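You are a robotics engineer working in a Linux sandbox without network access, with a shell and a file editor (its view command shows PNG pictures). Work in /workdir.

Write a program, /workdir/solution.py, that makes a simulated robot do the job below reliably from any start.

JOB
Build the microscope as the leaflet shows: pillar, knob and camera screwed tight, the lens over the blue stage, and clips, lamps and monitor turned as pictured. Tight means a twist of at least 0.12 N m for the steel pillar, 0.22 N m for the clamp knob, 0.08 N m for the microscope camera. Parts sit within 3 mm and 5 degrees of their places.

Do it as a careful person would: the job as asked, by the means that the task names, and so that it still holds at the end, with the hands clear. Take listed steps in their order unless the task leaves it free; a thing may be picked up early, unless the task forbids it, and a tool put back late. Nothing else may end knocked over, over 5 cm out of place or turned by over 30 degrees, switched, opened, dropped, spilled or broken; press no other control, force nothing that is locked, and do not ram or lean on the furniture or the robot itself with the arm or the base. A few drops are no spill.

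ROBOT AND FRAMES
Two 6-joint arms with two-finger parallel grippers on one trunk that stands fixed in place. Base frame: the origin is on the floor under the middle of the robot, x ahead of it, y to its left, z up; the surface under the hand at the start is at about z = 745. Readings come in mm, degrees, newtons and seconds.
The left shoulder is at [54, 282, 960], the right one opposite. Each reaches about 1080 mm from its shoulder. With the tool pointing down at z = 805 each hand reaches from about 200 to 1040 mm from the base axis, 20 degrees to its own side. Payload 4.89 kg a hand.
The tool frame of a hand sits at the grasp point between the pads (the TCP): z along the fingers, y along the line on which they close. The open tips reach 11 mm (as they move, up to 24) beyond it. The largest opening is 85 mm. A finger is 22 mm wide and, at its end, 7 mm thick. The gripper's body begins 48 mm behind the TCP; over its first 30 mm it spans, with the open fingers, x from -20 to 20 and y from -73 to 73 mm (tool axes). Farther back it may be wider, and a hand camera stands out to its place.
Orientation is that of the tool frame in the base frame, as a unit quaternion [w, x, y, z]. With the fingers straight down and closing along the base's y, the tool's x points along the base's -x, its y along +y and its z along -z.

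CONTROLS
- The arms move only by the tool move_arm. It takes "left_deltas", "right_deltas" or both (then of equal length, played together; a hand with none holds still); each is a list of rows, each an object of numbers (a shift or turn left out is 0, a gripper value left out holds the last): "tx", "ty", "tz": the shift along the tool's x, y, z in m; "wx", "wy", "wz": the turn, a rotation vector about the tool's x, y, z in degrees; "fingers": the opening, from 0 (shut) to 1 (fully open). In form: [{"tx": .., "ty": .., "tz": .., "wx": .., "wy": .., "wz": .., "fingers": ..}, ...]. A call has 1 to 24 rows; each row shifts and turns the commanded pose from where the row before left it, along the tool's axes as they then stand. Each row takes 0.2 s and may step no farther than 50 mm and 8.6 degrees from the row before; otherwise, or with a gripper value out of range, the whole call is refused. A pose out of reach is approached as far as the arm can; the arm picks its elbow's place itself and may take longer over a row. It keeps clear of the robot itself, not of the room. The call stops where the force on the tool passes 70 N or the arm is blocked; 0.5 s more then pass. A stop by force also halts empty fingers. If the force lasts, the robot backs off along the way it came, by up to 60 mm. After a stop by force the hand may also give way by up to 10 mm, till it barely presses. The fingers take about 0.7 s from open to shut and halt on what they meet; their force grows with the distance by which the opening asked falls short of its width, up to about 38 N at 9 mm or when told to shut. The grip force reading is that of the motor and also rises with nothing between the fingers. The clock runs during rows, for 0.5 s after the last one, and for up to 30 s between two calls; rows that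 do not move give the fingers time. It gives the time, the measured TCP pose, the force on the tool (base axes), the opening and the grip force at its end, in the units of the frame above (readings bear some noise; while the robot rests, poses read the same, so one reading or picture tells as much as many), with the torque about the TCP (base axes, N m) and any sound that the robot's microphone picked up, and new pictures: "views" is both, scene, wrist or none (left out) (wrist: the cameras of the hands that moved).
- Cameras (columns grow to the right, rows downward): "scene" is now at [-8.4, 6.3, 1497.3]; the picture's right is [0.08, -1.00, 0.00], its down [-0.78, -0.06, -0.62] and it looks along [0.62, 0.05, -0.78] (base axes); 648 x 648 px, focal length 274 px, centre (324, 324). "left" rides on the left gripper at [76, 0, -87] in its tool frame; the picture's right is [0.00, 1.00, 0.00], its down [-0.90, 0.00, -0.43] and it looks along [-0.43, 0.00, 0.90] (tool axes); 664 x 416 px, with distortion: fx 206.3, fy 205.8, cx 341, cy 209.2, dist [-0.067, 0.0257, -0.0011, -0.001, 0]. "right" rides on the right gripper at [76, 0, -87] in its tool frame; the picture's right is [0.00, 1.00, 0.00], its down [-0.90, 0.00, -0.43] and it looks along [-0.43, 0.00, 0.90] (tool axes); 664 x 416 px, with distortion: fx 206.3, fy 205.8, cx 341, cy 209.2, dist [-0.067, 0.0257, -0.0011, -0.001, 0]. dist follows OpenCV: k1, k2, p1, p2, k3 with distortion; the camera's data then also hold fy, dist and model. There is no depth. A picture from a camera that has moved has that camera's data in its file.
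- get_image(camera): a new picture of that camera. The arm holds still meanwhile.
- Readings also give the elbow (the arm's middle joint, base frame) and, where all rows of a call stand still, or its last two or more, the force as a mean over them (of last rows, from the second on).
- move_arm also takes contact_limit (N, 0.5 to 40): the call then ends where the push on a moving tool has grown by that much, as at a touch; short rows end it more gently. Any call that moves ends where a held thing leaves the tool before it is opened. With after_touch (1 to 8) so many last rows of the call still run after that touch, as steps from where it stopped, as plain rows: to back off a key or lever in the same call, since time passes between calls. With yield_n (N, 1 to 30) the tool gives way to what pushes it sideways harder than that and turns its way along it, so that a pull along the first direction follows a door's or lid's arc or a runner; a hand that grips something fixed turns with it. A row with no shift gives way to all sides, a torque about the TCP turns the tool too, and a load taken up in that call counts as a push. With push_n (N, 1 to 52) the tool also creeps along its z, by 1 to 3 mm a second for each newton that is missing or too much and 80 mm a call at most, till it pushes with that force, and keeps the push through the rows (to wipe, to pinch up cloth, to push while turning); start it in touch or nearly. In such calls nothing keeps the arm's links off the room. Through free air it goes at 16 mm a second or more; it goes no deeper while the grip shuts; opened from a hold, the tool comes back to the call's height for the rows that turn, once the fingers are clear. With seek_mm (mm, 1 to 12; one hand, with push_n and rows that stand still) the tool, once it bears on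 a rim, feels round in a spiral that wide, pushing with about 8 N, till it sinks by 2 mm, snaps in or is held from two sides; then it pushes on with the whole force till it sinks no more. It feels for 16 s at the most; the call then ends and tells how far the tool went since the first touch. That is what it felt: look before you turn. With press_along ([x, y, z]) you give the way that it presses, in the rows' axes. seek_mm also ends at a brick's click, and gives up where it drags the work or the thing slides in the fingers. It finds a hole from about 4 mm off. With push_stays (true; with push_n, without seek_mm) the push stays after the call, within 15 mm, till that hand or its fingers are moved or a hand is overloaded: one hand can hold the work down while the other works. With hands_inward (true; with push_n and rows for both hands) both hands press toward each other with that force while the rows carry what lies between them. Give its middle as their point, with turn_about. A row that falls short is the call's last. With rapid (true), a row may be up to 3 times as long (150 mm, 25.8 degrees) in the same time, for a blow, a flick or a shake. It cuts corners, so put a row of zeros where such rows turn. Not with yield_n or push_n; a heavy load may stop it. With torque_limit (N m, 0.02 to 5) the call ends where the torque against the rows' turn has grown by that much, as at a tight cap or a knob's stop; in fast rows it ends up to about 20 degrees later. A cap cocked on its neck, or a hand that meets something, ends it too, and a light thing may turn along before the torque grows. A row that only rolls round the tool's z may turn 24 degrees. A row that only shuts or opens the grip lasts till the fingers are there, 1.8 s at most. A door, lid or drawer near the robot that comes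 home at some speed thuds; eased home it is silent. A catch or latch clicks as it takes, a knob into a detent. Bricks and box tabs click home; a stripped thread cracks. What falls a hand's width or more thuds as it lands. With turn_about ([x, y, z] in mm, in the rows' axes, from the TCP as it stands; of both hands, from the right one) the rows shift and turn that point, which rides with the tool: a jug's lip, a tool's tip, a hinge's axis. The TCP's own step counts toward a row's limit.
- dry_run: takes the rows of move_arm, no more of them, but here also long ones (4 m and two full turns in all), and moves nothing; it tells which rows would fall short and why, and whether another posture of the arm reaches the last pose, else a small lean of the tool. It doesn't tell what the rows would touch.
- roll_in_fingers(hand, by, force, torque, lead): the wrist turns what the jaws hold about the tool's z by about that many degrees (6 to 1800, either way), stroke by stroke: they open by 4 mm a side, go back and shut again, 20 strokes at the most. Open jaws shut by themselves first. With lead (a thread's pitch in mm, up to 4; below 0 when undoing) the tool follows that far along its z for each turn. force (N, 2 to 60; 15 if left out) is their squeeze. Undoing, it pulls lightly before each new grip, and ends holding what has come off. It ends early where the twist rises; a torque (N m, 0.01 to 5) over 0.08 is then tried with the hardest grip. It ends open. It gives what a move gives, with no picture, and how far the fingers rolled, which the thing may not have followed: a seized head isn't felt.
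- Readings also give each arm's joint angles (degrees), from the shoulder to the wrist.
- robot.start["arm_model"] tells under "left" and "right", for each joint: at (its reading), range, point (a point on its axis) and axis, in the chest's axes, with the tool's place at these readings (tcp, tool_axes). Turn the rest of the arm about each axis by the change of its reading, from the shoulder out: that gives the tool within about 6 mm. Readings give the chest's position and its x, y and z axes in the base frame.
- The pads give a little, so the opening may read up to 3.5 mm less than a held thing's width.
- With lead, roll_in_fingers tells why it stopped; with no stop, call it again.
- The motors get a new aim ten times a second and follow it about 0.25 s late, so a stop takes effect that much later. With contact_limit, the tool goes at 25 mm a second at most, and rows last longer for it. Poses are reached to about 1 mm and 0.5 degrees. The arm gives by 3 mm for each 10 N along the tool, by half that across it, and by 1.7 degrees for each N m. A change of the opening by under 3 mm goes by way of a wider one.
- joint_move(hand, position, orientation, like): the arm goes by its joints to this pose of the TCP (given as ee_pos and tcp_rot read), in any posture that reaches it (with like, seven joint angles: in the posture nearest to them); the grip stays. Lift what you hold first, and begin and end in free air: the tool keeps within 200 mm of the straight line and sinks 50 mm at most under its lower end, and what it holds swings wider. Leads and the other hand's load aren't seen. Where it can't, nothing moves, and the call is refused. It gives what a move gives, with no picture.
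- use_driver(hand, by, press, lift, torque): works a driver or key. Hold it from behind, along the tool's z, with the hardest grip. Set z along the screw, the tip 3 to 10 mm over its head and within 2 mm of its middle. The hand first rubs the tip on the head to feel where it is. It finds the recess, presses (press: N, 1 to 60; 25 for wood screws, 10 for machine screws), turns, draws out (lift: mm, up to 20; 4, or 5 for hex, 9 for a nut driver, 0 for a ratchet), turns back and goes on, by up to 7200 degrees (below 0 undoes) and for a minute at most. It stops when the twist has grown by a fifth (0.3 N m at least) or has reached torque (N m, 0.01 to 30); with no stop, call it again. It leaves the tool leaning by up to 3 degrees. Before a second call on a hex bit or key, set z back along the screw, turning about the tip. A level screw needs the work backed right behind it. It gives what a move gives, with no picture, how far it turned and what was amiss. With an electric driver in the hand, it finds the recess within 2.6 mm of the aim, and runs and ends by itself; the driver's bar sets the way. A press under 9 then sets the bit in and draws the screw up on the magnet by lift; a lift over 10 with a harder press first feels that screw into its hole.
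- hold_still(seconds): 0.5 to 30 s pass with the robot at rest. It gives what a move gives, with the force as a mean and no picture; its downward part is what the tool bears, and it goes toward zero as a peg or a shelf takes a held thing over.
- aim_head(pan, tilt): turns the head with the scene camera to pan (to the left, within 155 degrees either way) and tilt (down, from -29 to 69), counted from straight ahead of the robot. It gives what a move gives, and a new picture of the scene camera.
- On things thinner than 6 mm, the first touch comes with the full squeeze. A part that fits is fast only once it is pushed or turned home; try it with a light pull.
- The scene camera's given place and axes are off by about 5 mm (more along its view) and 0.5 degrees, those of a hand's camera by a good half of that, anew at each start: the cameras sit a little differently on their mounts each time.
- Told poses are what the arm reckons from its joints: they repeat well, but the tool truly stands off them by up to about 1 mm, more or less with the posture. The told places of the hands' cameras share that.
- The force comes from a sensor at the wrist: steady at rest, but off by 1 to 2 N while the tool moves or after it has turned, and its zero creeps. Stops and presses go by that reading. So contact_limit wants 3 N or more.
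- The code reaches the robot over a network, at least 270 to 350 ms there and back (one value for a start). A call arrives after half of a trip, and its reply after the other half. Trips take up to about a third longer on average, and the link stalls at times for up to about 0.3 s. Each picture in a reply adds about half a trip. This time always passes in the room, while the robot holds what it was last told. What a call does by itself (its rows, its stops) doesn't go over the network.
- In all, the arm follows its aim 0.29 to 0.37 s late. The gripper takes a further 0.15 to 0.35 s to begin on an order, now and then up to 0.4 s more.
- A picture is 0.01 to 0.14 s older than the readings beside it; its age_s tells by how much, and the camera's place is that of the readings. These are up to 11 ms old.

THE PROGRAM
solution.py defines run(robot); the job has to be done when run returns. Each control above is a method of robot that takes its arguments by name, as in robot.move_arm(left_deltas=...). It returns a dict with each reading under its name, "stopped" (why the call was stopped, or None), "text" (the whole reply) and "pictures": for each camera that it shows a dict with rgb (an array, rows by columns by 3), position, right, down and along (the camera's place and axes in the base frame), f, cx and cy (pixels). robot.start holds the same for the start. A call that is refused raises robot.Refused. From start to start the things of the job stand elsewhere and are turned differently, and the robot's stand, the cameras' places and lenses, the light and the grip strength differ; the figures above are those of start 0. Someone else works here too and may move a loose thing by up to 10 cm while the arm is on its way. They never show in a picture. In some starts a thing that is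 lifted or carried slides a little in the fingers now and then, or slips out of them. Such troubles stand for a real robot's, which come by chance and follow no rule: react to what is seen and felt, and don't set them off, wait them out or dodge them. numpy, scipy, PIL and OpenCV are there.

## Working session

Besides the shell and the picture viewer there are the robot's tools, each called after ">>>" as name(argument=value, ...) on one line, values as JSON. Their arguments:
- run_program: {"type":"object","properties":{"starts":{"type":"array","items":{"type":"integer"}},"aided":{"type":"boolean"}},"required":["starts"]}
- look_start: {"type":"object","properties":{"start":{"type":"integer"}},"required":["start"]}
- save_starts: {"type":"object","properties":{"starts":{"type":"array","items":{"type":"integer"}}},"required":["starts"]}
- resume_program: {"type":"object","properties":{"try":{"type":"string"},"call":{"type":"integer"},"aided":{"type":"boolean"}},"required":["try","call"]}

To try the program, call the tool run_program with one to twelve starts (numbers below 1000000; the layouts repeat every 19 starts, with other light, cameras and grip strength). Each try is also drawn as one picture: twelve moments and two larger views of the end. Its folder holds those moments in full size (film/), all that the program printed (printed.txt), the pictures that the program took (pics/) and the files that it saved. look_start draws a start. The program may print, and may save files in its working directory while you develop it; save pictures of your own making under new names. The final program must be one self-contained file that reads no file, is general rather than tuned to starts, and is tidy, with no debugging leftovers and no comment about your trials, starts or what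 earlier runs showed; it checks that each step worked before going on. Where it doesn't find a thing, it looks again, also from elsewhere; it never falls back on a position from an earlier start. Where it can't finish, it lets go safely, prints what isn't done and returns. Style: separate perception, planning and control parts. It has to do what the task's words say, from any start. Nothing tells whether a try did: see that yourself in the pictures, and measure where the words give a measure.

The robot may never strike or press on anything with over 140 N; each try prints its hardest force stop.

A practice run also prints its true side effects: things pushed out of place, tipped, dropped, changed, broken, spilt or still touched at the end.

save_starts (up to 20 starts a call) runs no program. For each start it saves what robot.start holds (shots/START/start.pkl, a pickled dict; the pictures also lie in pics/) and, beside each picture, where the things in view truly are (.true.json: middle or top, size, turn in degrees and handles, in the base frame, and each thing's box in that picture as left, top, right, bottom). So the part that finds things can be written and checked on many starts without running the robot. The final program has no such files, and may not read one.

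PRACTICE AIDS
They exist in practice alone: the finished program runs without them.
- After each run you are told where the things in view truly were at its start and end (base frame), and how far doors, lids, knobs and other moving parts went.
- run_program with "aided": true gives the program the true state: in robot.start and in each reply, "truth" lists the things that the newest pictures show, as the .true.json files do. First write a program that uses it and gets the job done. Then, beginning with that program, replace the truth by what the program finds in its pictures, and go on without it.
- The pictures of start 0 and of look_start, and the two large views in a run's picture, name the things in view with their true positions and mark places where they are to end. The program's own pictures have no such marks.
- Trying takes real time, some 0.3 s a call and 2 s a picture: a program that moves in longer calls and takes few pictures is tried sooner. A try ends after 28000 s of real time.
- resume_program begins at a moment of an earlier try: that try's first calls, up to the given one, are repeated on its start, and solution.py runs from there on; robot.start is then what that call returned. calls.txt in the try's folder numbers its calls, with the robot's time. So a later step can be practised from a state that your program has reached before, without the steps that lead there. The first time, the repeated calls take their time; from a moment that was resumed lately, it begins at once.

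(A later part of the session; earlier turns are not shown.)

>>> run_program(starts=[38,39,40,41,42,43,44,45], aided=true)

```text
start 38: the program ran to its end; ended at 5149 s after 1632 calls; force stops 0; side effects: none; picture: runs/015_start38/film.png
truly, at the start (base frame, mm): microscope base middle [422.0, 20.0, 764.0], turned 95.0 degrees; stage plate middle [370.0, 370.0, 766.0], turned -90.0 degrees; stage clip middle [394.0, 164.0, 754.0], turned -58.0 degrees; spot lamp middle [375.0, 480.0, 753.0], turned -110.0 degrees; stage clip middle [531.0, 511.0, 754.0], turned 78.0 degrees; spot lamp middle [434.0, 430.0, 762.0], turned -109.0 degrees; spacer sleeve middle [749.0, -257.0, 790.0], turned 70.0 degrees; focus arm middle [432.0, -298.0, 775.0], turned 33.0 degrees; brass washer middle [370.0, 265.0, 764.0], turned -90.0 degrees; zoom lens middle [601.0, 50.0, 791.0], turned 62.0 degrees; small monitor middle [572.0, 325.0, 814.0], turned -90.0 degrees; steel pillar middle [560.0, -140.0, 828.0], turned -90.0 degrees; clamp knob middle [306.0, -240.0, 754.0], turned 84.0 degrees; microscope camera middle [647.0, -199.0, 767.0], turned 100.0 degrees; microscope leaflet middle [769.0, 50.0, 878.0], turned -90.0 degrees; peg board middle [463.0, 315.0, 759.0], turned -90.0 degrees
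truly, at the end (base frame, mm): microscope base middle [422.0, 20.0, 764.0], turned 95.0 degrees; stage plate middle [445.0, 22.0, 767.0], turned -132.0 degrees; stage clip middle [449.0, -15.0, 773.0], turned 95.0 degrees; spot lamp middle [408.0, -36.0, 803.0], turned 57.0 degrees; stage clip middle [443.0, 59.0, 773.0], turned -82.0 degrees; spot lamp middle [398.0, 73.0, 803.0], turned -47.0 degrees; spacer sleeve middle [346.0, 13.0, 817.0], turned 105.0 degrees; focus arm middle [395.0, 48.0, 880.0], turned 95.0 degrees; brass washer middle [273.0, 342.0, 761.0], turned 117.0 degrees; zoom lens middle [601.0, 50.0, 791.0], turned 62.0 degrees; small monitor middle [572.0, 325.0, 814.0], turned -90.0 degrees; steel pillar middle [346.0, 13.0, 845.0], turned -60.0 degrees; clamp knob middle [306.0, -240.0, 754.0], turned 84.0 degrees; microscope camera middle [647.0, -199.0, 767.0], turned 100.0 degrees; parts board middle [463.0, -225.0, 756.0], turned -90.0 degrees; peg board middle [463.0, 315.0, 759.0], turned -90.0 degrees
Mishap: the stage clip was not where it had been seen.
Mishap: the spot lamp was not where it had been seen.
Mishap: the brass washer slipped out of the fingers.
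Mishap: no brass washer is to be seen.
Mishap: no brass washer is to be seen.
Mishap: no brass washer is to be seen.
Mishap: no brass washer is to be seen.
Mishap: no brass washer is to be seen.
Mishap: no brass washer is to be seen.
Mishap: no brass washer is to be seen.
Mishap: no brass washer is to be seen.
Mishap: no brass washer is to be seen.
Mishap: no brass washer is to be seen.
Mishap: no brass washer is to be seen.
Mishap: no brass washer is to be seen.
Mishap: no brass washer is to be seen.
Mishap: no brass washer is to be seen.
Mishap: no brass washer is to be seen.
Not done: the brass washer is not in its place.
Not done: the clamp knob is not in its place.
Not done: the zoom lens is not in its place.
Not done: the microscope camera is not in its place.
Not done: the small monitor is not in its place.
END calls 1633 pictures 600 real 2861 cpu 376 mem 336

start 39: the program ran to its end; ended at 1796 s after 563 calls; force stops 0; side effects: none; picture: runs/015_start39/film.png
truly, at the start (base frame, mm): microscope base middle [595.0, 34.0, 764.0], turned -95.0 degrees; stage plate middle [520.0, 320.0, 766.0], turned -90.0 degrees; stage clip middle [730.0, 435.0, 754.0], turned -136.0 degrees; spot lamp middle [584.0, 398.0, 758.0], turned -145.0 degrees; stage clip middle [441.0, 238.0, 754.0], turned -166.0 degrees; spot lamp middle [789.0, 247.0, 753.0], turned -76.0 degrees; spacer sleeve middle [533.0, -121.0, 790.0], turned 18.0 degrees; focus arm middle [510.0, -361.0, 775.0], turned -69.0 degrees; brass washer middle [520.0, 215.0, 764.0], turned -90.0 degrees; zoom lens middle [765.0, -323.0, 766.0], turned 91.0 degrees; small monitor middle [722.0, 275.0, 814.0], turned -90.0 degrees; steel pillar middle [671.0, -223.0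, 828.0], turned -93.0 degrees; clamp knob middle [448.0, 112.0, 754.0], turned 167.0 degrees; microscope camera middle [623.0, -128.0, 768.0], turned -116.0 degrees; peg board middle [613.0, 265.0, 759.0], turned -90.0 degrees; parts board middle [569.0, -303.0, 756.0], turned -93.0 degrees
truly, at the end (base frame, mm): microscope base middle [595.0, 34.0, 764.0], turned -95.0 degrees; stage plate middle [571.0, 36.0, 767.0], turned -124.0 degrees; stage clip middle [567.0, -1.0, 773.0], turned 87.0 degrees; spot lamp middle [609.0, -22.0, 803.0], turned 124.0 degrees; stage clip middle [574.0, 73.0, 773.0], turned -95.0 degrees; spot lamp middle [619.0, 86.0, 803.0], turned -132.0 degrees; spacer sleeve middle [670.0, 27.0, 817.0], turned 40.0 degrees; focus arm middle [616.0, 2.0, 880.0], turned -96.0 degrees; brass washer middle [671.0, 27.0, 904.0], turned -103.0 degrees; zoom lens middle [765.0, -323.0, 766.0], turned 91.0 degrees; small monitor middle [722.0, 275.0, 814.0], turned -90.0 degrees; steel pillar middle [671.0, 27.0, 845.0], turned -70.0 degrees; clamp knob middle [625.0, 37.0, 894.0], turned -2.0 degrees; microscope camera middle [623.0, -128.0, 768.0], turned -116.0 degrees; parts board middle [569.0, -303.0, 756.0], turned -93.0 degrees; peg board middle [613.0, 265.0, 759.0], turned -90.0 degrees
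Mishap: the clamp knob was not on its seat.
Mishap: there is no way to take the clamp knob.
Mishap: there is no way to take the clamp knob.
Mishap: there is no way to take the clamp knob.
Mishap: the clamp knob was not where it had been seen.
Mishap: the clamp knob was not where it had been seen.
Mishap: there is no way to take the clamp knob.
Mishap: there is no way to take the clamp knob.
Mishap: there is no way to take the clamp knob.
Mishap: there is no way to take the clamp knob.
Mishap: the clamp knob was not where it had been seen.
Mishap: there is no way to take the clamp knob.
Mishap: there is no way to take the clamp knob.
Not done: the clamp knob is not in its place.
Not done: the zoom lens is not in its place.
Not done: the microscope camera is not in its place.
Not done: the small monitor is not in its place.
END calls 564 pictures 147 real 905 cpu 129 mem 303

start 40: the program ran to its end; ended at 2450 s after 748 calls; force stops 0; side effects: none; picture: runs/015_start40/film.png
truly, at the start (base frame, mm): microscope base middle [531.0, 68.0, 764.0], turned -77.0 degrees; stage plate middle [461.0, 371.0, 766.0], turned -92.0 degrees; stage clip middle [609.0, 495.0, 754.0], turned -41.0 degrees; spot lamp middle [541.0, 287.0, 763.0], turned 72.0 degrees; stage clip middle [449.0, 212.0, 764.0], turned 21.0 degrees; spot lamp middle [366.0, 242.0, 753.0], turned -2.0 degrees; spacer sleeve middle [714.0, 102.0, 790.0], turned 167.0 degrees; focus arm middle [516.0, -318.0, 775.0], turned -72.0 degrees; brass washer middle [458.0, 266.0, 764.0], turned -92.0 degrees; zoom lens middle [538.0, -108.0, 801.0], turned -120.0 degrees; small monitor middle [662.0, 320.0, 814.0], turned -92.0 degrees; steel pillar middle [659.0, -126.0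, 828.0], turned -91.0 degrees; clamp knob middle [748.0, -247.0, 754.0], turned -106.0 degrees; microscope camera middle [379.0, -144.0, 768.0], turned 83.0 degrees; parts board middle [559.0, -209.0, 756.0], turned -91.0 degrees; peg board middle [552.0, 313.0, 759.0], turned -92.0 degrees
truly, at the end (base frame, mm): microscope base middle [531.0, 68.0, 764.0], turned -77.0 degrees; stage plate middle [507.0, 63.0, 767.0], turned -139.0 degrees; stage clip middle [499.0, 99.0, 773.0], turned -78.0 degrees; spot lamp middle [537.0, 125.0, 803.0], turned -115.0 degrees; stage clip middle [516.0, 26.0, 773.0], turned 103.0 degrees; spot lamp middle [562.0, 19.0, 803.0], turned 141.0 degrees; spacer sleeve middle [605.0, 85.0, 817.0], turned 160.0 degrees; focus arm middle [561.0, 43.0, 880.0], turned -76.0 degrees; brass washer middle [605.0, 85.0, 904.0], turned -106.0 degrees; zoom lens middle [538.0, -108.0, 801.0], turned -120.0 degrees; small monitor middle [662.0, 320.0, 814.0], turned -92.0 degrees; steel pillar middle [605.0, 85.0, 845.0], turned -70.0 degrees; clamp knob middle [563.0, 58.0, 894.0], turned -35.0 degrees; microscope camera middle [379.0, -144.0, 768.0], turned 83.0 degrees; parts board middle [559.0, -209.0, 756.0], turned -91.0 degrees; peg board middle [552.0, 313.0, 759.0], turned -92.0 degrees
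Mishap: the stage clip slipped out of the fingers.
Mishap: the clamp knob was not on its seat.
Mishap: there is no way to take the clamp knob.
Mishap: the clamp knob was not where it had been seen.
Mishap: the clamp knob was not where it had been seen.
Mishap: the clamp knob was not where it had been seen.
Mishap: there is no way to take the clamp knob.
Mishap: the clamp knob was not where it had been seen.
Mishap: the clamp knob was not where it had been seen.
Mishap: the clamp knob was not where it had been seen.
Mishap: there is no way to take the clamp knob.
Mishap: there is no way to take the clamp knob.
Mishap: there is no way to take the clamp knob.
Mishap: there is no way to take the clamp knob.
Mishap: the clamp knob was not where it had been seen.
Not done: the clamp knob is not in its place.
Not done: the zoom lens is not in its place.
Not done: the microscope camera is not in its place.
Not done: the small monitor is not in its place.
END calls 749 pictures 210 real 1415 cpu 251 mem 301

start 41: the program ran to its end; ended at 2368 s after 652 calls; force stops 0; side effects: none; picture: runs/015_start41/film.png
truly, at the start (base frame, mm): microscope base middle [592.0, 87.0, 764.0], turned -92.0 degrees; stage plate middle [470.0, 420.0, 766.0], turned -90.0 degrees; stage clip middle [759.0, 329.0, 754.0], turned -46.0 degrees; spot lamp middle [365.0, 326.0, 753.0], turned -5.0 degrees; stage clip middle [474.0, 222.0, 754.0], turned -83.0 degrees; spot lamp middle [576.0, 533.0, 753.0], turned 143.0 degrees; spacer sleeve middle [416.0, -99.0, 800.0], turned -129.0 degrees; focus arm middle [404.0, -262.0, 775.0], turned -71.0 degrees; brass washer middle [470.0, 315.0, 764.0], turned -90.0 degrees; zoom lens middle [770.0, -336.0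, 791.0], turned -62.0 degrees; small monitor middle [672.0, 375.0, 814.0], turned -90.0 degrees; steel pillar middle [629.0, -132.0, 828.0], turned -90.0 degrees; clamp knob middle [447.0, 7.0, 754.0], turned 16.0 degrees; microscope camera middle [545.0, -296.0, 778.0], turned -178.0 degrees; parts board middle [532.0, -217.0, 756.0], turned -90.0 degrees; peg board middle [563.0, 365.0, 759.0], turned -90.0 degrees
truly, at the end (base frame, mm): microscope base middle [591.0, 87.0, 764.0], turned -92.0 degrees; stage plate middle [567.0, 88.0, 767.0], turned -138.0 degrees; stage clip middle [567.0, 51.0, 773.0], turned 87.0 degrees; spot lamp middle [606.0, 31.0, 803.0], turned 136.0 degrees; stage clip middle [569.0, 126.0, 773.0], turned -92.0 degrees; spot lamp middle [613.0, 140.0, 803.0], turned -130.0 degrees; spacer sleeve middle [668.0, 84.0, 817.0], turned -132.0 degrees; focus arm middle [613.0, 58.0, 880.0], turned -94.0 degrees; brass washer middle [667.0, 84.0, 904.0], turned -118.0 degrees; zoom lens middle [770.0, -336.0, 791.0], turned -62.0 degrees; small monitor middle [672.0, 375.0, 814.0], turned -90.0 degrees; steel pillar middle [667.0, 84.0, 845.0], turned -70.0 degrees; clamp knob middle [639.0, -44.0, 754.0], turned 88.0 degrees; microscope camera middle [545.0, -296.0, 778.0], turned -178.0 degrees; parts board middle [532.0, -217.0, 756.0], turned -90.0 degrees; peg board middle [563.0, 365.0, 759.0], turned -90.0 degrees
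Mishap: it turns too hard, or the strokes slip, at about 0.11 N m.
Mishap: it turns too hard, or the strokes slip, at about 0.11 N m.
Mishap: it turns too hard, or the strokes slip, at about 0.11 N m.
Mishap: it turns too hard, or the strokes slip, at about 0.11 N m.
Mishap: it turns too hard, or the strokes slip, at about 0.11 N m.
Mishap: it turns too hard, or the strokes slip, at about 0.11 N m.
Mishap: it turns too hard, or the strokes slip, at about 0.10 N m.
Mishap: it turns too hard, or the strokes slip, at about 0.11 N m.
Mishap: it turns too hard, or the strokes slip, at about 0.10 N m.
Mishap: it turns too hard, or the strokes slip, at about 0.11 N m.
Mishap: it turns too hard, or the strokes slip, at about 0.11 N m.
Mishap: it turns too hard, or the strokes slip, at about 0.10 N m.
Mishap: it turns too hard, or the strokes slip, at about 0.11 N m.
Mishap: it turns too hard, or the strokes slip, at about 0.10 N m.
Mishap: it turns too hard, or the strokes slip, at about 0.11 N m.
Not done: the focus arm is not turned as pictured.
Not done: the clamp knob is not tight.
Not done: the zoom lens is not in its place.
Not done: the microscope camera is not in its place.
Not done: the small monitor is not in its place.
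END calls 653 pictures 142 real 1331 cpu 120 mem 301

start 42: the program ran to its end; ended at 2610 s after 821 calls; force stops 0; side effects: none; picture: runs/015_start42/film.png
truly, at the start (base frame, mm): microscope base middle [412.0, 32.0, 764.0], turned -61.0 degrees; stage plate middle [346.0, 370.0, 766.0], turned -87.0 degrees; stage clip middle [698.0, 339.0, 754.0], turned 157.0 degrees; spot lamp middle [394.0, 205.0, 759.0], turned -76.0 degrees; stage clip middle [431.0, 414.0, 764.0], turned -83.0 degrees; spot lamp middle [499.0, 233.0, 763.0], turned -174.0 degrees; spacer sleeve middle [627.0, 26.0, 790.0], turned -116.0 degrees; focus arm middle [505.0, -458.0, 765.0], turned -22.0 degrees; brass washer middle [350.0, 265.0, 764.0], turned -87.0 degrees; zoom lens middle [581.0, -263.0, 801.0], turned -56.0 degrees; small monitor middle [549.0, 334.0, 814.0], turned -87.0 degrees; steel pillar middle [560.0, -140.0, 828.0], turned -90.0 degrees; clamp knob middle [296.0, -213.0, 754.0], turned 41.0 degrees; microscope camera middle [624.0, -134.0, 769.0], turned -134.0 degrees; parts board middle [463.0, -225.0, 756.0], turned -90.0 degrees; microscope leaflet middle [777.0, 33.0, 878.0], turned -90.0 degrees
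truly, at the end (base frame, mm): microscope base middle [412.0, 32.0, 764.0], turned -61.0 degrees; stage plate middle [391.0, 21.0, 767.0], turned -146.0 degrees; stage clip middle [410.0, -13.0, 773.0], turned 119.0 degrees; spot lamp middle [455.0, -6.0, 803.0], turned 158.0 degrees; stage clip middle [373.0, 53.0, 773.0], turned -61.0 degrees; spot lamp middle [402.0, 88.0, 803.0], turned -98.0 degrees; spacer sleeve middle [478.0, 69.0, 817.0], turned -100.0 degrees; focus arm middle [447.0, 17.0, 881.0], turned -61.0 degrees; brass washer middle [479.0, 69.0, 904.0], turned -106.0 degrees; zoom lens middle [581.0, -263.0, 801.0], turned -56.0 degrees; small monitor middle [549.0, 334.0, 814.0], turned -87.0 degrees; steel pillar middle [478.0, 69.0, 845.0], turned -66.0 degrees; clamp knob middle [434.0, 59.0, 894.0], turned 176.0 degrees; microscope camera middle [624.0, -134.0, 769.0], turned -134.0 degrees; peg board middle [440.0, 319.0, 759.0], turned -87.0 degrees; parts board middle [462.0, -225.0, 756.0], turned -90.0 degrees
Mishap: the stage clip was not on its seat.
Mishap: the clamp knob was not on its seat.
Mishap: the clamp knob was not where it had been seen.
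Mishap: the clamp knob was not where it had been seen.
Mishap: a pose was out of reach.
Mishap: a pose was out of reach.
Mishap: a pose was out of reach.
Mishap: a pose was out of reach.
Mishap: a pose was out of reach.
Mishap: a pose was out of reach.
Mishap: a pose was out of reach.
Mishap: a pose was out of reach.
Mishap: a pose was out of reach.
Mishap: a pose was out of reach.
Mishap: no clamp knob is to be seen.
Mishap: the clamp knob was not where it had been seen.
Not done: the clamp knob is not in its place.
Not done: the zoom lens is not in its place.
Not done: the microscope camera is not in its place.
Not done: the small monitor is not in its place.
END calls 822 pictures 235 real 1477 cpu 229 mem 323

start 43: the program ran to its end; ended at 2968 s after 835 calls; force stops 0; side effects: ms knob on the floor; picture: runs/015_start43/film.png
truly, at the start (base frame, mm): microscope base middle [516.0, -29.0, 764.0], turned -97.0 degrees; stage plate middle [450.0, 270.0, 766.0], turned -94.0 degrees; stage clip middle [661.0, 308.0, 764.0], turned 173.0 degrees; spot lamp middle [734.0, 153.0, 753.0], turned -159.0 degrees; stage clip middle [432.0, 110.0, 764.0], turned 3.0 degrees; spot lamp middle [697.0, 241.0, 760.0], turned 88.0 degrees; spacer sleeve middle [662.0, 45.0, 790.0], turned 180.0 degrees; focus arm middle [470.0, -441.0, 775.0], turned -117.0 degrees; brass washer middle [444.0, 165.0, 764.0], turned -94.0 degrees; zoom lens middle [692.0, -145.0, 791.0], turned -118.0 degrees; small monitor middle [649.0, 212.0, 814.0], turned -94.0 degrees; steel pillar middle [660.0, -240.0, 828.0], turned -90.0 degrees; clamp knob middle [404.0, -221.0, 754.0], turned -5.0 degrees; microscope camera middle [743.0, -297.0, 768.0],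 turned 101.0 degrees; peg board middle [539.0, 209.0, 759.0], turned -94.0 degrees; parts board middle [563.0, -325.0, 756.0], turned -90.0 degrees
truly, at the end (base frame, mm): microscope base middle [514.0, -27.0, 764.0], turned -98.0 degrees; stage plate middle [490.0, -23.0, 767.0], turned -137.0 degrees; stage clip middle [485.0, -60.0, 773.0], turned 82.0 degrees; spot lamp middle [525.0, -83.0, 803.0], turned 119.0 degrees; stage clip middle [496.0, 13.0, 773.0], turned -96.0 degrees; spot lamp middle [540.0, 24.0, 803.0], turned -136.0 degrees; spacer sleeve middle [589.0, -38.0, 817.0], turned 139.0 degrees; focus arm middle [533.0, -60.0, 880.0], turned -98.0 degrees; brass washer middle [589.0, -38.0, 904.0], turned -109.0 degrees; zoom lens middle [692.0, -145.0, 791.0], turned -118.0 degrees; small monitor middle [649.0, 212.0, 814.0], turned -94.0 degrees; steel pillar middle [589.0, -38.0, 845.0], turned -72.0 degrees; clamp knob middle [322.0, -460.0, 9.0], turned -32.0 degrees; microscope camera middle [743.0, -297.0, 768.0], turned 101.0 degrees; parts board middle [563.0, -325.0, 756.0], turned -90.0 degrees; peg board middle [539.0, 209.0, 759.0], turned -94.0 degrees
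Mishap: the spot lamp was not where it had been seen.
Mishap: the spacer sleeve slipped out of the fingers.
Mishap: it turns too hard, or the strokes slip, at about 0.12 N m.
Mishap: it turns too hard, or the strokes slip, at about 0.12 N m.
Mishap: it turns too hard, or the strokes slip, at about 0.12 N m.
Mishap: it turns too hard, or the strokes slip, at about 0.12 N m.
Mishap: it turns too hard, or the strokes slip, at about 0.12 N m.
Mishap: it turns too hard, or the strokes slip, at about 0.12 N m.
Mishap: it turns too hard, or the strokes slip, at about 0.10 N m.
Mishap: it turns too hard, or the strokes slip, at about 0.11 N m.
Mishap: it turns too hard, or the strokes slip, at about 0.12 N m.
Mishap: it turns too hard, or the strokes slip, at about 0.12 N m.
Mishap: it turns too hard, or the strokes slip, at about 0.12 N m.
Mishap: it turns too hard, or the strokes slip, at about 0.11 N m.
Mishap: it turns too hard, or the strokes slip, at about 0.12 N m.
Mishap: it turns too hard, or the strokes slip, at about 0.12 N m.
Mishap: it turns too hard, or the strokes slip, at about 0.11 N m.
Not done: the clamp knob is not tight.
Not done: the zoom lens is not in its place.
Not done: the microscope camera is not in its place.
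Not done: the small monitor is not in its place.
END calls 836 pictures 172 real 1641 cpu 138 mem 298

start 44: the program ran to its end; ended at 471 s after 161 calls; force stops 0; side effects: ms lamp1 is still touched; picture: runs/015_start44/film.png
truly, at the start (base frame, mm): microscope base middle [371.0, -36.0, 764.0], turned 98.0 degrees; stage plate middle [331.0, 360.0, 766.0], turned -98.0 degrees; stage clip middle [355.0, 243.0, 764.0], turned 86.0 degrees; spot lamp middle [577.0, 275.0, 759.0], turned 80.0 degrees; stage clip middle [470.0, 102.0, 754.0], turned -178.0 degrees; spot lamp middle [565.0, 318.0, 759.0], turned 35.0 degrees; spacer sleeve middle [291.0, -314.0, 800.0], turned 16.0 degrees; focus arm middle [321.0, -416.0, 775.0], turned -167.0 degrees; brass washer middle [317.0, 256.0, 764.0], turned -98.0 degrees; zoom lens middle [522.0, -291.0, 801.0], turned -18.0 degrees; small monitor middle [525.0, 288.0, 814.0], turned -98.0 degrees; steel pillar middle [485.0, -222.0, 828.0], turned -80.0 degrees; clamp knob middle [557.0, 20.0, 754.0], turned -23.0 degrees; microscope camera middle [439.0, -356.0, 778.0], turned -172.0 degrees; parts board middle [405.0, -323.0, 756.0], turned -80.0 degrees; microscope leaflet middle [710.0, -72.0, 878.0], turned -94.0 degrees
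truly, at the end (base frame, mm): microscope base middle [371.0, -36.0, 764.0], turned 98.0 degrees; stage plate middle [395.0, -32.0, 767.0], turned -158.0 degrees; stage clip middle [390.0, 5.0, 773.0], turned -81.0 degrees; spot lamp middle [577.0, 275.0, 759.0], turned 80.0 degrees; stage clip middle [401.0, -69.0, 773.0], turned 97.0 degrees; spot lamp middle [566.0, 319.0, 768.0], turned 36.0 degrees; spacer sleeve middle [291.0, -314.0, 800.0], turned 16.0 degrees; focus arm middle [321.0, -416.0, 775.0], turned -167.0 degrees; brass washer middle [317.0, 256.0, 764.0], turned -98.0 degrees; zoom lens middle [522.0, -291.0, 801.0], turned -18.0 degrees; small monitor middle [525.0, 288.0, 814.0], turned -98.0 degrees; steel pillar middle [485.0, -222.0, 828.0], turned -80.0 degrees; clamp knob middle [557.0, 20.0, 754.0], turned -23.0 degrees; microscope camera middle [439.0, -356.0, 778.0], turned -172.0 degrees; peg board middle [416.0, 293.0, 759.0], turned -98.0 degrees; parts board middle [405.0, -323.0, 756.0], turned -80.0 degrees
Mishap: there is no clear path.
Mishap: there is no clear path.
Mishap: there is no clear path.
Mishap: there is no clear path.
Mishap: there is no clear path.
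Mishap: there is no clear path.
Mishap: there is no clear path.
Mishap: there is no clear path.
Mishap: there is no clear path.
Mishap: there is no clear path.
Mishap: there is no clear path.
Mishap: there is no clear path.
Mishap: there is no clear path.
Mishap: there is no clear path.
Mishap: there is no clear path.
Mishap: there is no clear path.
Mishap: there is no clear path.
Mishap: there is no clear path.
Mishap: there is no clear path.
Not done: the spot lamp is not in its place.
Not done: the spot lamp is not in its place.
Not done: the steel pillar is not in its place.
Not done: the spacer sleeve is not in its place.
Not done: the focus arm is not in its place.
Not done: the brass washer is not in its place.
Not done: the clamp knob is not in its place.
Not done: the zoom lens is not in its place.
Not done: the microscope camera is not in its place.
Not done: the small monitor is not in its place.
END calls 162 pictures 39 real 366 cpu 60 mem 300

start 45: the program ran to its end; ended at 2249 s after 642 calls; force stops 0; side effects: none; picture: runs/015_start45/film.png
truly, at the start (base frame, mm): microscope base middle [522.0, 29.0, 764.0], turned -101.0 degrees; stage plate middle [399.0, 402.0, 766.0], turned -87.0 degrees; stage clip middle [474.0, 264.0, 764.0], turned 1.0 degrees; spot lamp middle [542.0, 394.0, 763.0], turned -77.0 degrees; stage clip middle [499.0, 168.0, 754.0], turned -141.0 degrees; spot lamp middle [288.0, 294.0, 753.0], turned 178.0 degrees; spacer sleeve middle [675.0, -291.0, 760.0], turned 90.0 degrees; focus arm middle [457.0, -251.0, 775.0], turned -167.0 degrees; brass washer middle [405.0, 297.0, 764.0], turned -87.0 degrees; zoom lens middle [665.0, -387.0, 791.0], turned -176.0 degrees; small monitor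 middle [603.0, 368.0, 814.0], turned -87.0 degrees; steel pillar middle [581.0, -133.0, 828.0], turned -90.0 degrees; clamp knob middle [283.0, -145.0, 754.0], turned 31.0 degrees; microscope camera middle [318.0, 85.0, 768.0], turned 38.0 degrees; microscope leaflet middle [762.0, 29.0, 878.0], turned -90.0 degrees; parts board middle [484.0, -217.0, 756.0], turned -90.0 degrees
truly, at the end (base frame, mm): microscope base middle [522.0, 29.0, 764.0], turned -101.0 degrees; stage plate middle [499.0, 33.0, 767.0], turned -143.0 degrees; stage clip middle [492.0, -4.0, 773.0], turned 78.0 degrees; spot lamp middle [551.0, 79.0, 803.0], turned -140.0 degrees; stage clip middle [506.0, 70.0, 773.0], turned -100.0 degrees; spot lamp middle [531.0, -28.0, 803.0], turned 118.0 degrees; spacer sleeve middle [597.0, 15.0, 817.0], turned 114.0 degrees; focus arm middle [541.0, -6.0, 882.0], turned -100.0 degrees; brass washer middle [598.0, 14.0, 903.0], turned -116.0 degrees; zoom lens middle [499.0, 32.0, 870.0], turned -28.0 degrees; small monitor middle [583.0, -62.0, 935.0], turned -100.0 degrees; clamp knob middle [597.0, 15.0, 914.0], turned 0.0 degrees; microscope camera middle [499.0, 32.0, 935.0], turned 128.0 degrees; peg board middle [494.0, 352.0, 759.0], turned -87.0 degrees; parts board middle [484.0, -217.0, 756.0], turned -90.0 degrees
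Mishap: the spot lamp was not where it had been seen.
Mishap: there is no clear path.
END calls 643 pictures 154 real 1342 cpu 120 mem 301
```

```bash
cd /workdir; t(){ echo "#### $1"; sed -n "/$2/,\$p" runs/015_start$1/trace.txt | head -$3 | cut -c1-150; }; t 39 "==  focus arm" 42; t 41 "==  clamp" 26;  t 45 "==  focus arm" 200 | grep -v "track\|plan\|confirm\|examine"
```

```text
#### 39
 348 ==  focus arm cpu70
 351 examine  focus arm sc0.68 tilt0 err[-0.1 -0.4  0.1] truetilt0 dyaw0.3
 353 plan right lean0 w40 cont14 costs 0.1 0.0 0.0 open 52 52 0.2s
 356 confirm  focus arm sc0.71 tilt0 err[-0.2 -0.4  0.3] truetilt0 dyaw0.3 [-0.1 0.1 0.1 -0. 0. 0. ]
 361 pinch 40 38.3 [ 0.1  0.3 -0.4]
 365   in hand 0.64 [ 0.6 0.8 3.2 -0.1 -0.7 0.1]
 365   track steel pillar 0.49 [ 0.5 -0.5 0. 0. 0. -0. ]
 367   in hand 0.66 [ 0.2 0.1 -0. 0.1 0.1 0.1]
 367   track steel pillar 0.43 [-0.2 0.2 0.1 0. 0. 0. ]
 371   touch 1.6 short [-0.9  1.1  1. ]
 371 lowered 0.1 force [2.5 0.7 1.3]
 378 seated  focus arm sc0.59 tilt0 err[ 0.1 -0.7  0.4] truetilt2 dyaw-0.3 off seat [ 0. 0.1 -0.9 -0. -0. -0.2]
 378 ==  brass washer cpu74
 382 examine  brass washer sc0.72 tilt0 err[ 0.6 -0.1  0.6] truetilt0
 384 plan left lean0 w34 cont3 costs 0.0 0.0 0.0 open 46 46 0.2s
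 387 confirm  brass washer sc0.77 tilt0 err[ 0.5 -0.3  0.6] truetilt0 [-0.1 -0.1 0. -0. -0. -0. ]
 392 pinch 34 33.7 [0.2 0.3 0.2]
 395   in hand 0.54 [ 0.1 -0. 0. 0. -0. -0.5]
 395   track focus arm 0.61 [-0.1 -0.3 0.4 -0. -0. -0.4]
 397   in hand 0.54 [ 0. 0. 0. -0. 0. 0.2]
 397   track focus arm 0.59 [ 0. 0.3 -0.2 -0. -0. -0.1]
 399   touch 2.9 short [-0.7 -1.6  0.8]
 399 lowered 3.6 force [-0.7 -1.6  0.8]
 406 seated  brass washer sc0.67 tilt0 err[ 0.3 -0.3 -0.8] truetilt2 off seat [ 0.1 -0.2 1.4 -0. 0. 90. ]
 406 ==  clamp knob cpu77
 408 examine  clamp knob sc0.56 tilt0 err[ 0.5 -0.7  0.3] truetilt0
 410 plan left lean0 w35 cont14 costs 0.0 0.0 0.0 open 47 47 0.2s
 414 confirm  clamp knob sc0.58 tilt0 err[ 0.6 -0.5  0.2] truetilt0 [ 0.2 0.2 -0.2 0. 0. 0. ]
 419 pinch 35 35.3 [-0.1 -0.3  0.2]
 422   in hand 0.53 [-4.8 -0.4 6.2 -0.1 -5. 4. ]
 422   track focus arm 0.57 [-0. -0.1 0.5 -0. -0. -0. ]
 424   in hand 0.55 [ 0.2 0. 0. -0. 0.1 -1.8]
 424   track focus arm 0.57 [ 0.1 0. -0.3 -0. -0. -0. ]
 426   touch 2.3 short [-0.4  0.1  1.5]
 426 lowered 8.8 force [-0.4  0.1  1.5]
 433 seated  clamp knob sc0.18 tilt0 err[ 46.  -10.3  26.9] truetilt178 off seat [-0. -0. 8.3 -0. 0. 90. ]
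 440 seated  clamp knob sc0.21 tilt0 err[ 46.  -10.3  25.4] truetilt178 off seat [ 0.1 -0. 7.3 -0. 0. 90. ]
 445 stock  clamp knob sc0.26 tilt84 err[  68.8    4.8 -110.5] truetilt178; missing []
 450 examine  clamp knob sc0.34 tilt88 err[  65.3   -4.1 -116.3] truetilt178
 450 !! Mishap: the clamp knob was not on its seat.
 451 ==  clamp knob cpu88
 455 examine  clamp knob sc0.33 tilt88 err[  66.5  -10.3 -120.9] truetilt178
#### 41
 381 ==  clamp knob cpu73
 385 examine  clamp knob sc0.52 tilt10 err[ 1.4  0.3 -2. ] truetilt0
 387 plan right lean0 w35 cont14 costs 0.1 0.0 0.0 open 47 47 0.1s
 390 confirm  clamp knob sc0.45 tilt10 err[ 1.4  0.4 -2. ] truetilt0 [ 0. 0.1 -0.1 -0. 0. -0. ]
 395 pinch 35 35.5 [ 0.3 -0.8  2.7]
 398   in hand 0.43 [-7.6 -0.2 7.7 0.1 5.7 2.4]
 398   track focus arm 0.55 [ 0.3 0.2 -0.1 -0. -0. 0.5]
 400   in hand 0.42 [-0. -0. -0. 0. -0. 1.7]
 400   track focus arm 0.57 [ 0.1 0.3 0. -0. -0. 0.2]
 402 lowered 6.8 force [0.8 0.4 0.5]
 406   MOVED spot lamp [-1. -1.  0.] yaw 12.0 tilt 3 3
 409 seated  clamp knob sc0.19 tilt0 err[ 28.7 127.4 164.1] truetilt0 off seat [-0. -0. 6. -0. 0. 45.]
 416 seated  clamp knob sc0.27 tilt0 err[ 28.7 127.1 162.1] truetilt0 off seat [ 0.1 -0.1 4.4 -0. 0. 45. ]
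 418 plan right lean0 w35 cont14 costs 0.0 0.0 0.0 open 47 47 0.1s
 421   track clamp knob 0.28 [ 0.1 -0.1 -0.3 -0. -0. -0. ]
 425 !! Mishap: it turns too hard, or the strokes slip, at about 0.11 N m.
 431 seated  clamp knob sc0.26 tilt0 err[ 29.  127.1 161. ] truetilt0 off seat [ 0.2 -0.1 3.5 -0. 0. 45. ]
 433 plan right lean0 w35 cont14 costs 0.0 0.0 0.0 open 47 47 0.2s
 437   track clamp knob 0.27 [-0.2 0. -0.1 -0. -0. 0. ]
 441 !! Mishap: it turns too hard, or the strokes slip, at about 0.11 N m.
 447 seated  clamp knob sc0.29 tilt0 err[ 28.9 127.1 160.3] truetilt0 off seat [ 0.2 -0.1 2.9 -0. 0. 45. ]
 449 plan right lean0 w35 cont14 costs 0.0 0.0 0.0 open 47 47 0.1s
 453   track clamp knob 0.30 [ 0. 0. 0.1 -0. -0. -0. ]
 457 !! Mishap: it turns too hard, or the strokes slip, at about 0.11 N m.
 463 seated  clamp knob sc0.28 tilt0 err[ 28.9 127.1 160.6] truetilt0 off seat [ 0.2 -0.1 2.9 -0. 0. 45. ]
 465 plan right lean0 w35 cont14 costs 0.0 0.0 0.0 open 47 47 0.2s
#### 45
 324 ==  focus arm cpu64
 338 pinch 40 39.9 [ 0.4 -0.5  3.7]
 342   in hand 0.56 [ 0.6 -0. 0. 0.2 -0.3 -0.2]
 344   in hand 0.56 [ 0.5 0.2 0. 0.1 -0.1 0.1]
 349   touch 2.6 short [-1.2 -0.1  0.9]
 349 lowered 1.0 force [-2.4  1.1  0.1]
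 356 seated  focus arm sc0.60 tilt0 err[-0.5 -0.  -0.1] truetilt2 dyaw-0.4 off seat [ 0.3 0.1 -1.9 -0. -0. -0.7]
 356 ==  brass washer cpu68
 370 pinch 34 33.9 [-0.1 -0.4  0.9]
 373   in hand 0.57 [ 0.5 0. 0. -0. 0.1 0.3]
 375   in hand 0.55 [-0.2 0.1 -0. -0. -0.1 0.5]
 377   touch 3.2 short [-0.2 -0.6  0.6]
 377 lowered 4.0 force [-0.2 -0.6  0.6]
 383 seated  brass washer sc0.71 tilt0 err[-0.7 -0.7 -0.1] truetilt2 off seat [ 0.2 -0.1 1.9 -0. 0. 60. ]
 383 ==  clamp knob cpu71
 397 pinch 35 34.8 [ 0.3 -0.1  0.4]
 401   in hand 0.43 [-0. -0. 0. 0. 0.2 -0. ]
 403   in hand 0.42 [-0.2 0. -0. -0. 0.1 0.1]
 405   touch 2.2 short [-0.4 -0.4 -0.1]
 405 lowered 8.6 force [-0.4 -0.4 -0.1]
 412 seated  clamp knob sc0.59 tilt0 err[ 0.  -0.8 -1.5] truetilt0 off seat [-0.1 -0.1 8.3 -0. 0. 30. ]
 422 roll False 720.0 [ 0.8  0.2 -2.3]
 423 roll False 720.0 [ 0.   0.  -2.2]
 424 roll False 720.0 [-0.3  0.  -2.8]
 425 roll True 8.0 [ 0.2 -0.1  0.1]
 428   MOVED clamp knob [ 0.  0. -8.] yaw -20.0 tilt 0 0
 431 seated  clamp knob sc0.61 tilt0 err[ 0.1 -0.7 -0.7] truetilt0 off seat [-0. -0.1 0.3 0. -0. 0. ]
 435 seated  focus arm sc0.63 tilt0 err[-0.6 -0.1 -1. ] truetilt0 dyaw0.4 off seat [ 0.4 -0.5 -1.1 -0. -0. -1.9]
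 435 swivel 1.9
 445 pinch 50 49.5 [0.3 0.1 0. ]
 453 seated  focus arm sc0.63 tilt0 err[-0.9 -1.1 -0.6] truetilt0 dyaw0.1 off seat [ 0.3 -0.7 -0.8 -0. -0. -0.2]
 458 seated  clamp knob sc0.59 tilt0 err[ 0.2 -1.  -0.6] truetilt0 off seat [-0.1 0. -0.2 -0. -0. 0. ]
 468 roll True 0.0 [ 0.  -0.1  0.3]
 474 seated  clamp knob sc0.59 tilt0 err[ 0.2 -0.8 -0.4] truetilt0 off seat [-0.1 0.1 -0.4 -0. -0. -0. ]
 478 seated  focus arm sc0.64 tilt0 err[-0.8 -0.9 -0.5] truetilt0 dyaw0.1 off seat [ 0.2 -0.4 -0.6 -0. -0. 0.8]
 483 seated  clamp knob sc0.58 tilt0 err[-0.  -0.5 -0.7] truetilt0 off seat [-0.2 0. -0.5 -0. -0. 0. ]
 483 ==  zoom lens cpu88
 498 pinch 46 45.6 [-0.2  0.2  0. ]
 502   in hand 0.51 [-0.1 -0.1 -0. -0.1 -0.2 -1.3]
 504   in hand 0.48 [-0.2 0.1 0. -0. -0.1 0.7]
 509   touch 3.0 short [-0.3 -1.2 -1.6]
 509 lowered 1.4 force [-0.9  1.5 -0.6]
 515 seated  zoom lens sc0.55 tilt0 err[ 0.7 -0.1 -0.3] truetilt0 off seat [ -0.3 -0.3 -0. -0.1 0. 165. ]
 515 ==  microscope camera cpu94
 530 pinch 44 44.1 [ 0.2 -0.1  0.4]
 533   in hand 0.66 [-0.1 -0. 0. -0. 0. -0. ]
 535   in hand 0.66 [0.1 0. 0. 0. 0. 0.5]
 537 lowered 2.4 force [-0.2  0.1  2.9]
 544 seated  microscope camera sc0.79 tilt2 err[-1.  -0.8 -0.7] truetilt0 dyaw-0.3 off seat [-1.2 0.3 2.6 1.2 -1.3 30.4]
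 553 roll False 720.0 [ 0.2 -2.2  3.1]
 554 roll False 533.0 [-0.2 -0.3  4.1]
 556 pinch 44 44.7 [-1.1  0.2  2.8]
 557 twist 0.41
 558 twist 0.37
 559 twist 0.37
 561 !! Mishap: there is no clear path.
 568 seated  microscope camera sc0.78 tilt1 err[ 0.1  0.1 -1.5] truetilt0 dyaw-0.1 off seat [ -0.2 -1.2 -0. -0.8 -1. 138.6]
 568 ==  small monitor cpu104
 583 pinch 16 15.9 [ 0.1 -0.1  0. ]
 587   in hand 0.67 [-0. 0.1 -0. -0. -0.1 0.2]
 589   in hand 0.67 [ 0.1 0. -0. -0. -0. -0. ]
 593 lowered 0.4 force [0.7 0.4 7.2]
 602 seated  small monitor sc0.70 tilt0 err[-0.  -0.8 -1.9] truetilt0 dyaw-0.1 off seat [ 0.1 0. -0.5 0. -0. 0.2]
 608 seated  focus arm sc0.50 tilt0 err[-1.1 -0.7 -0.8] truetilt0 dyaw0.1 off seat [ 0.2 -0.6 -0.6 -0. -0. 0.7]
 613 seated  clamp knob sc0.58 tilt0 err[-0.4 -1.  -1.2] truetilt0 off seat [ 0. 0. -0.6 -0. -0. -0. ]
 618 seated  focus arm sc0.49 tilt0 err[-1.  -0.7 -0.9] truetilt0 dyaw0.1 off seat [ 0.2 -0.6 -0.6 -0. -0. 0.7]
 623 seated  clamp knob sc0.56 tilt0 err[-0.3 -0.9 -1. ] truetilt0 off seat [ 0.2 0. -0.4 -0. 0. -0. ]
 627 seated  stage clip sc0.41 tilt0 err[-0.8 -0.3 -0.4] truetilt0 dyaw-0.9 off seat [-0.2 0.1 -0.3 -0.3 -0.1 -0.2]
 632 seated  stage clip sc0.52 tilt0 err[-0.2  0.1 -0.6] truetilt0 dyaw0.0 off seat [ 0.2 0. -0.6 0.3 0.2 -1.1]
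 637 seated  spot lamp sc0.68 tilt3 err[-0.7 -0.5 -0.9] truetilt3 dyaw-0.4 off seat [ 0.6 0.2 -0.3 1.4 -2.5 -1.4]
 641 seated  spot lamp sc0.60 tilt2 err[-0.8 -0.4 -1.5] truetilt3 dyaw-1.1 off seat [ 0.2 0.1 -1.2 -1.5 -1.6 -0.6]
 642 !! END calls 643 pictures 154 real 1342 cpu 120 mem 301
```

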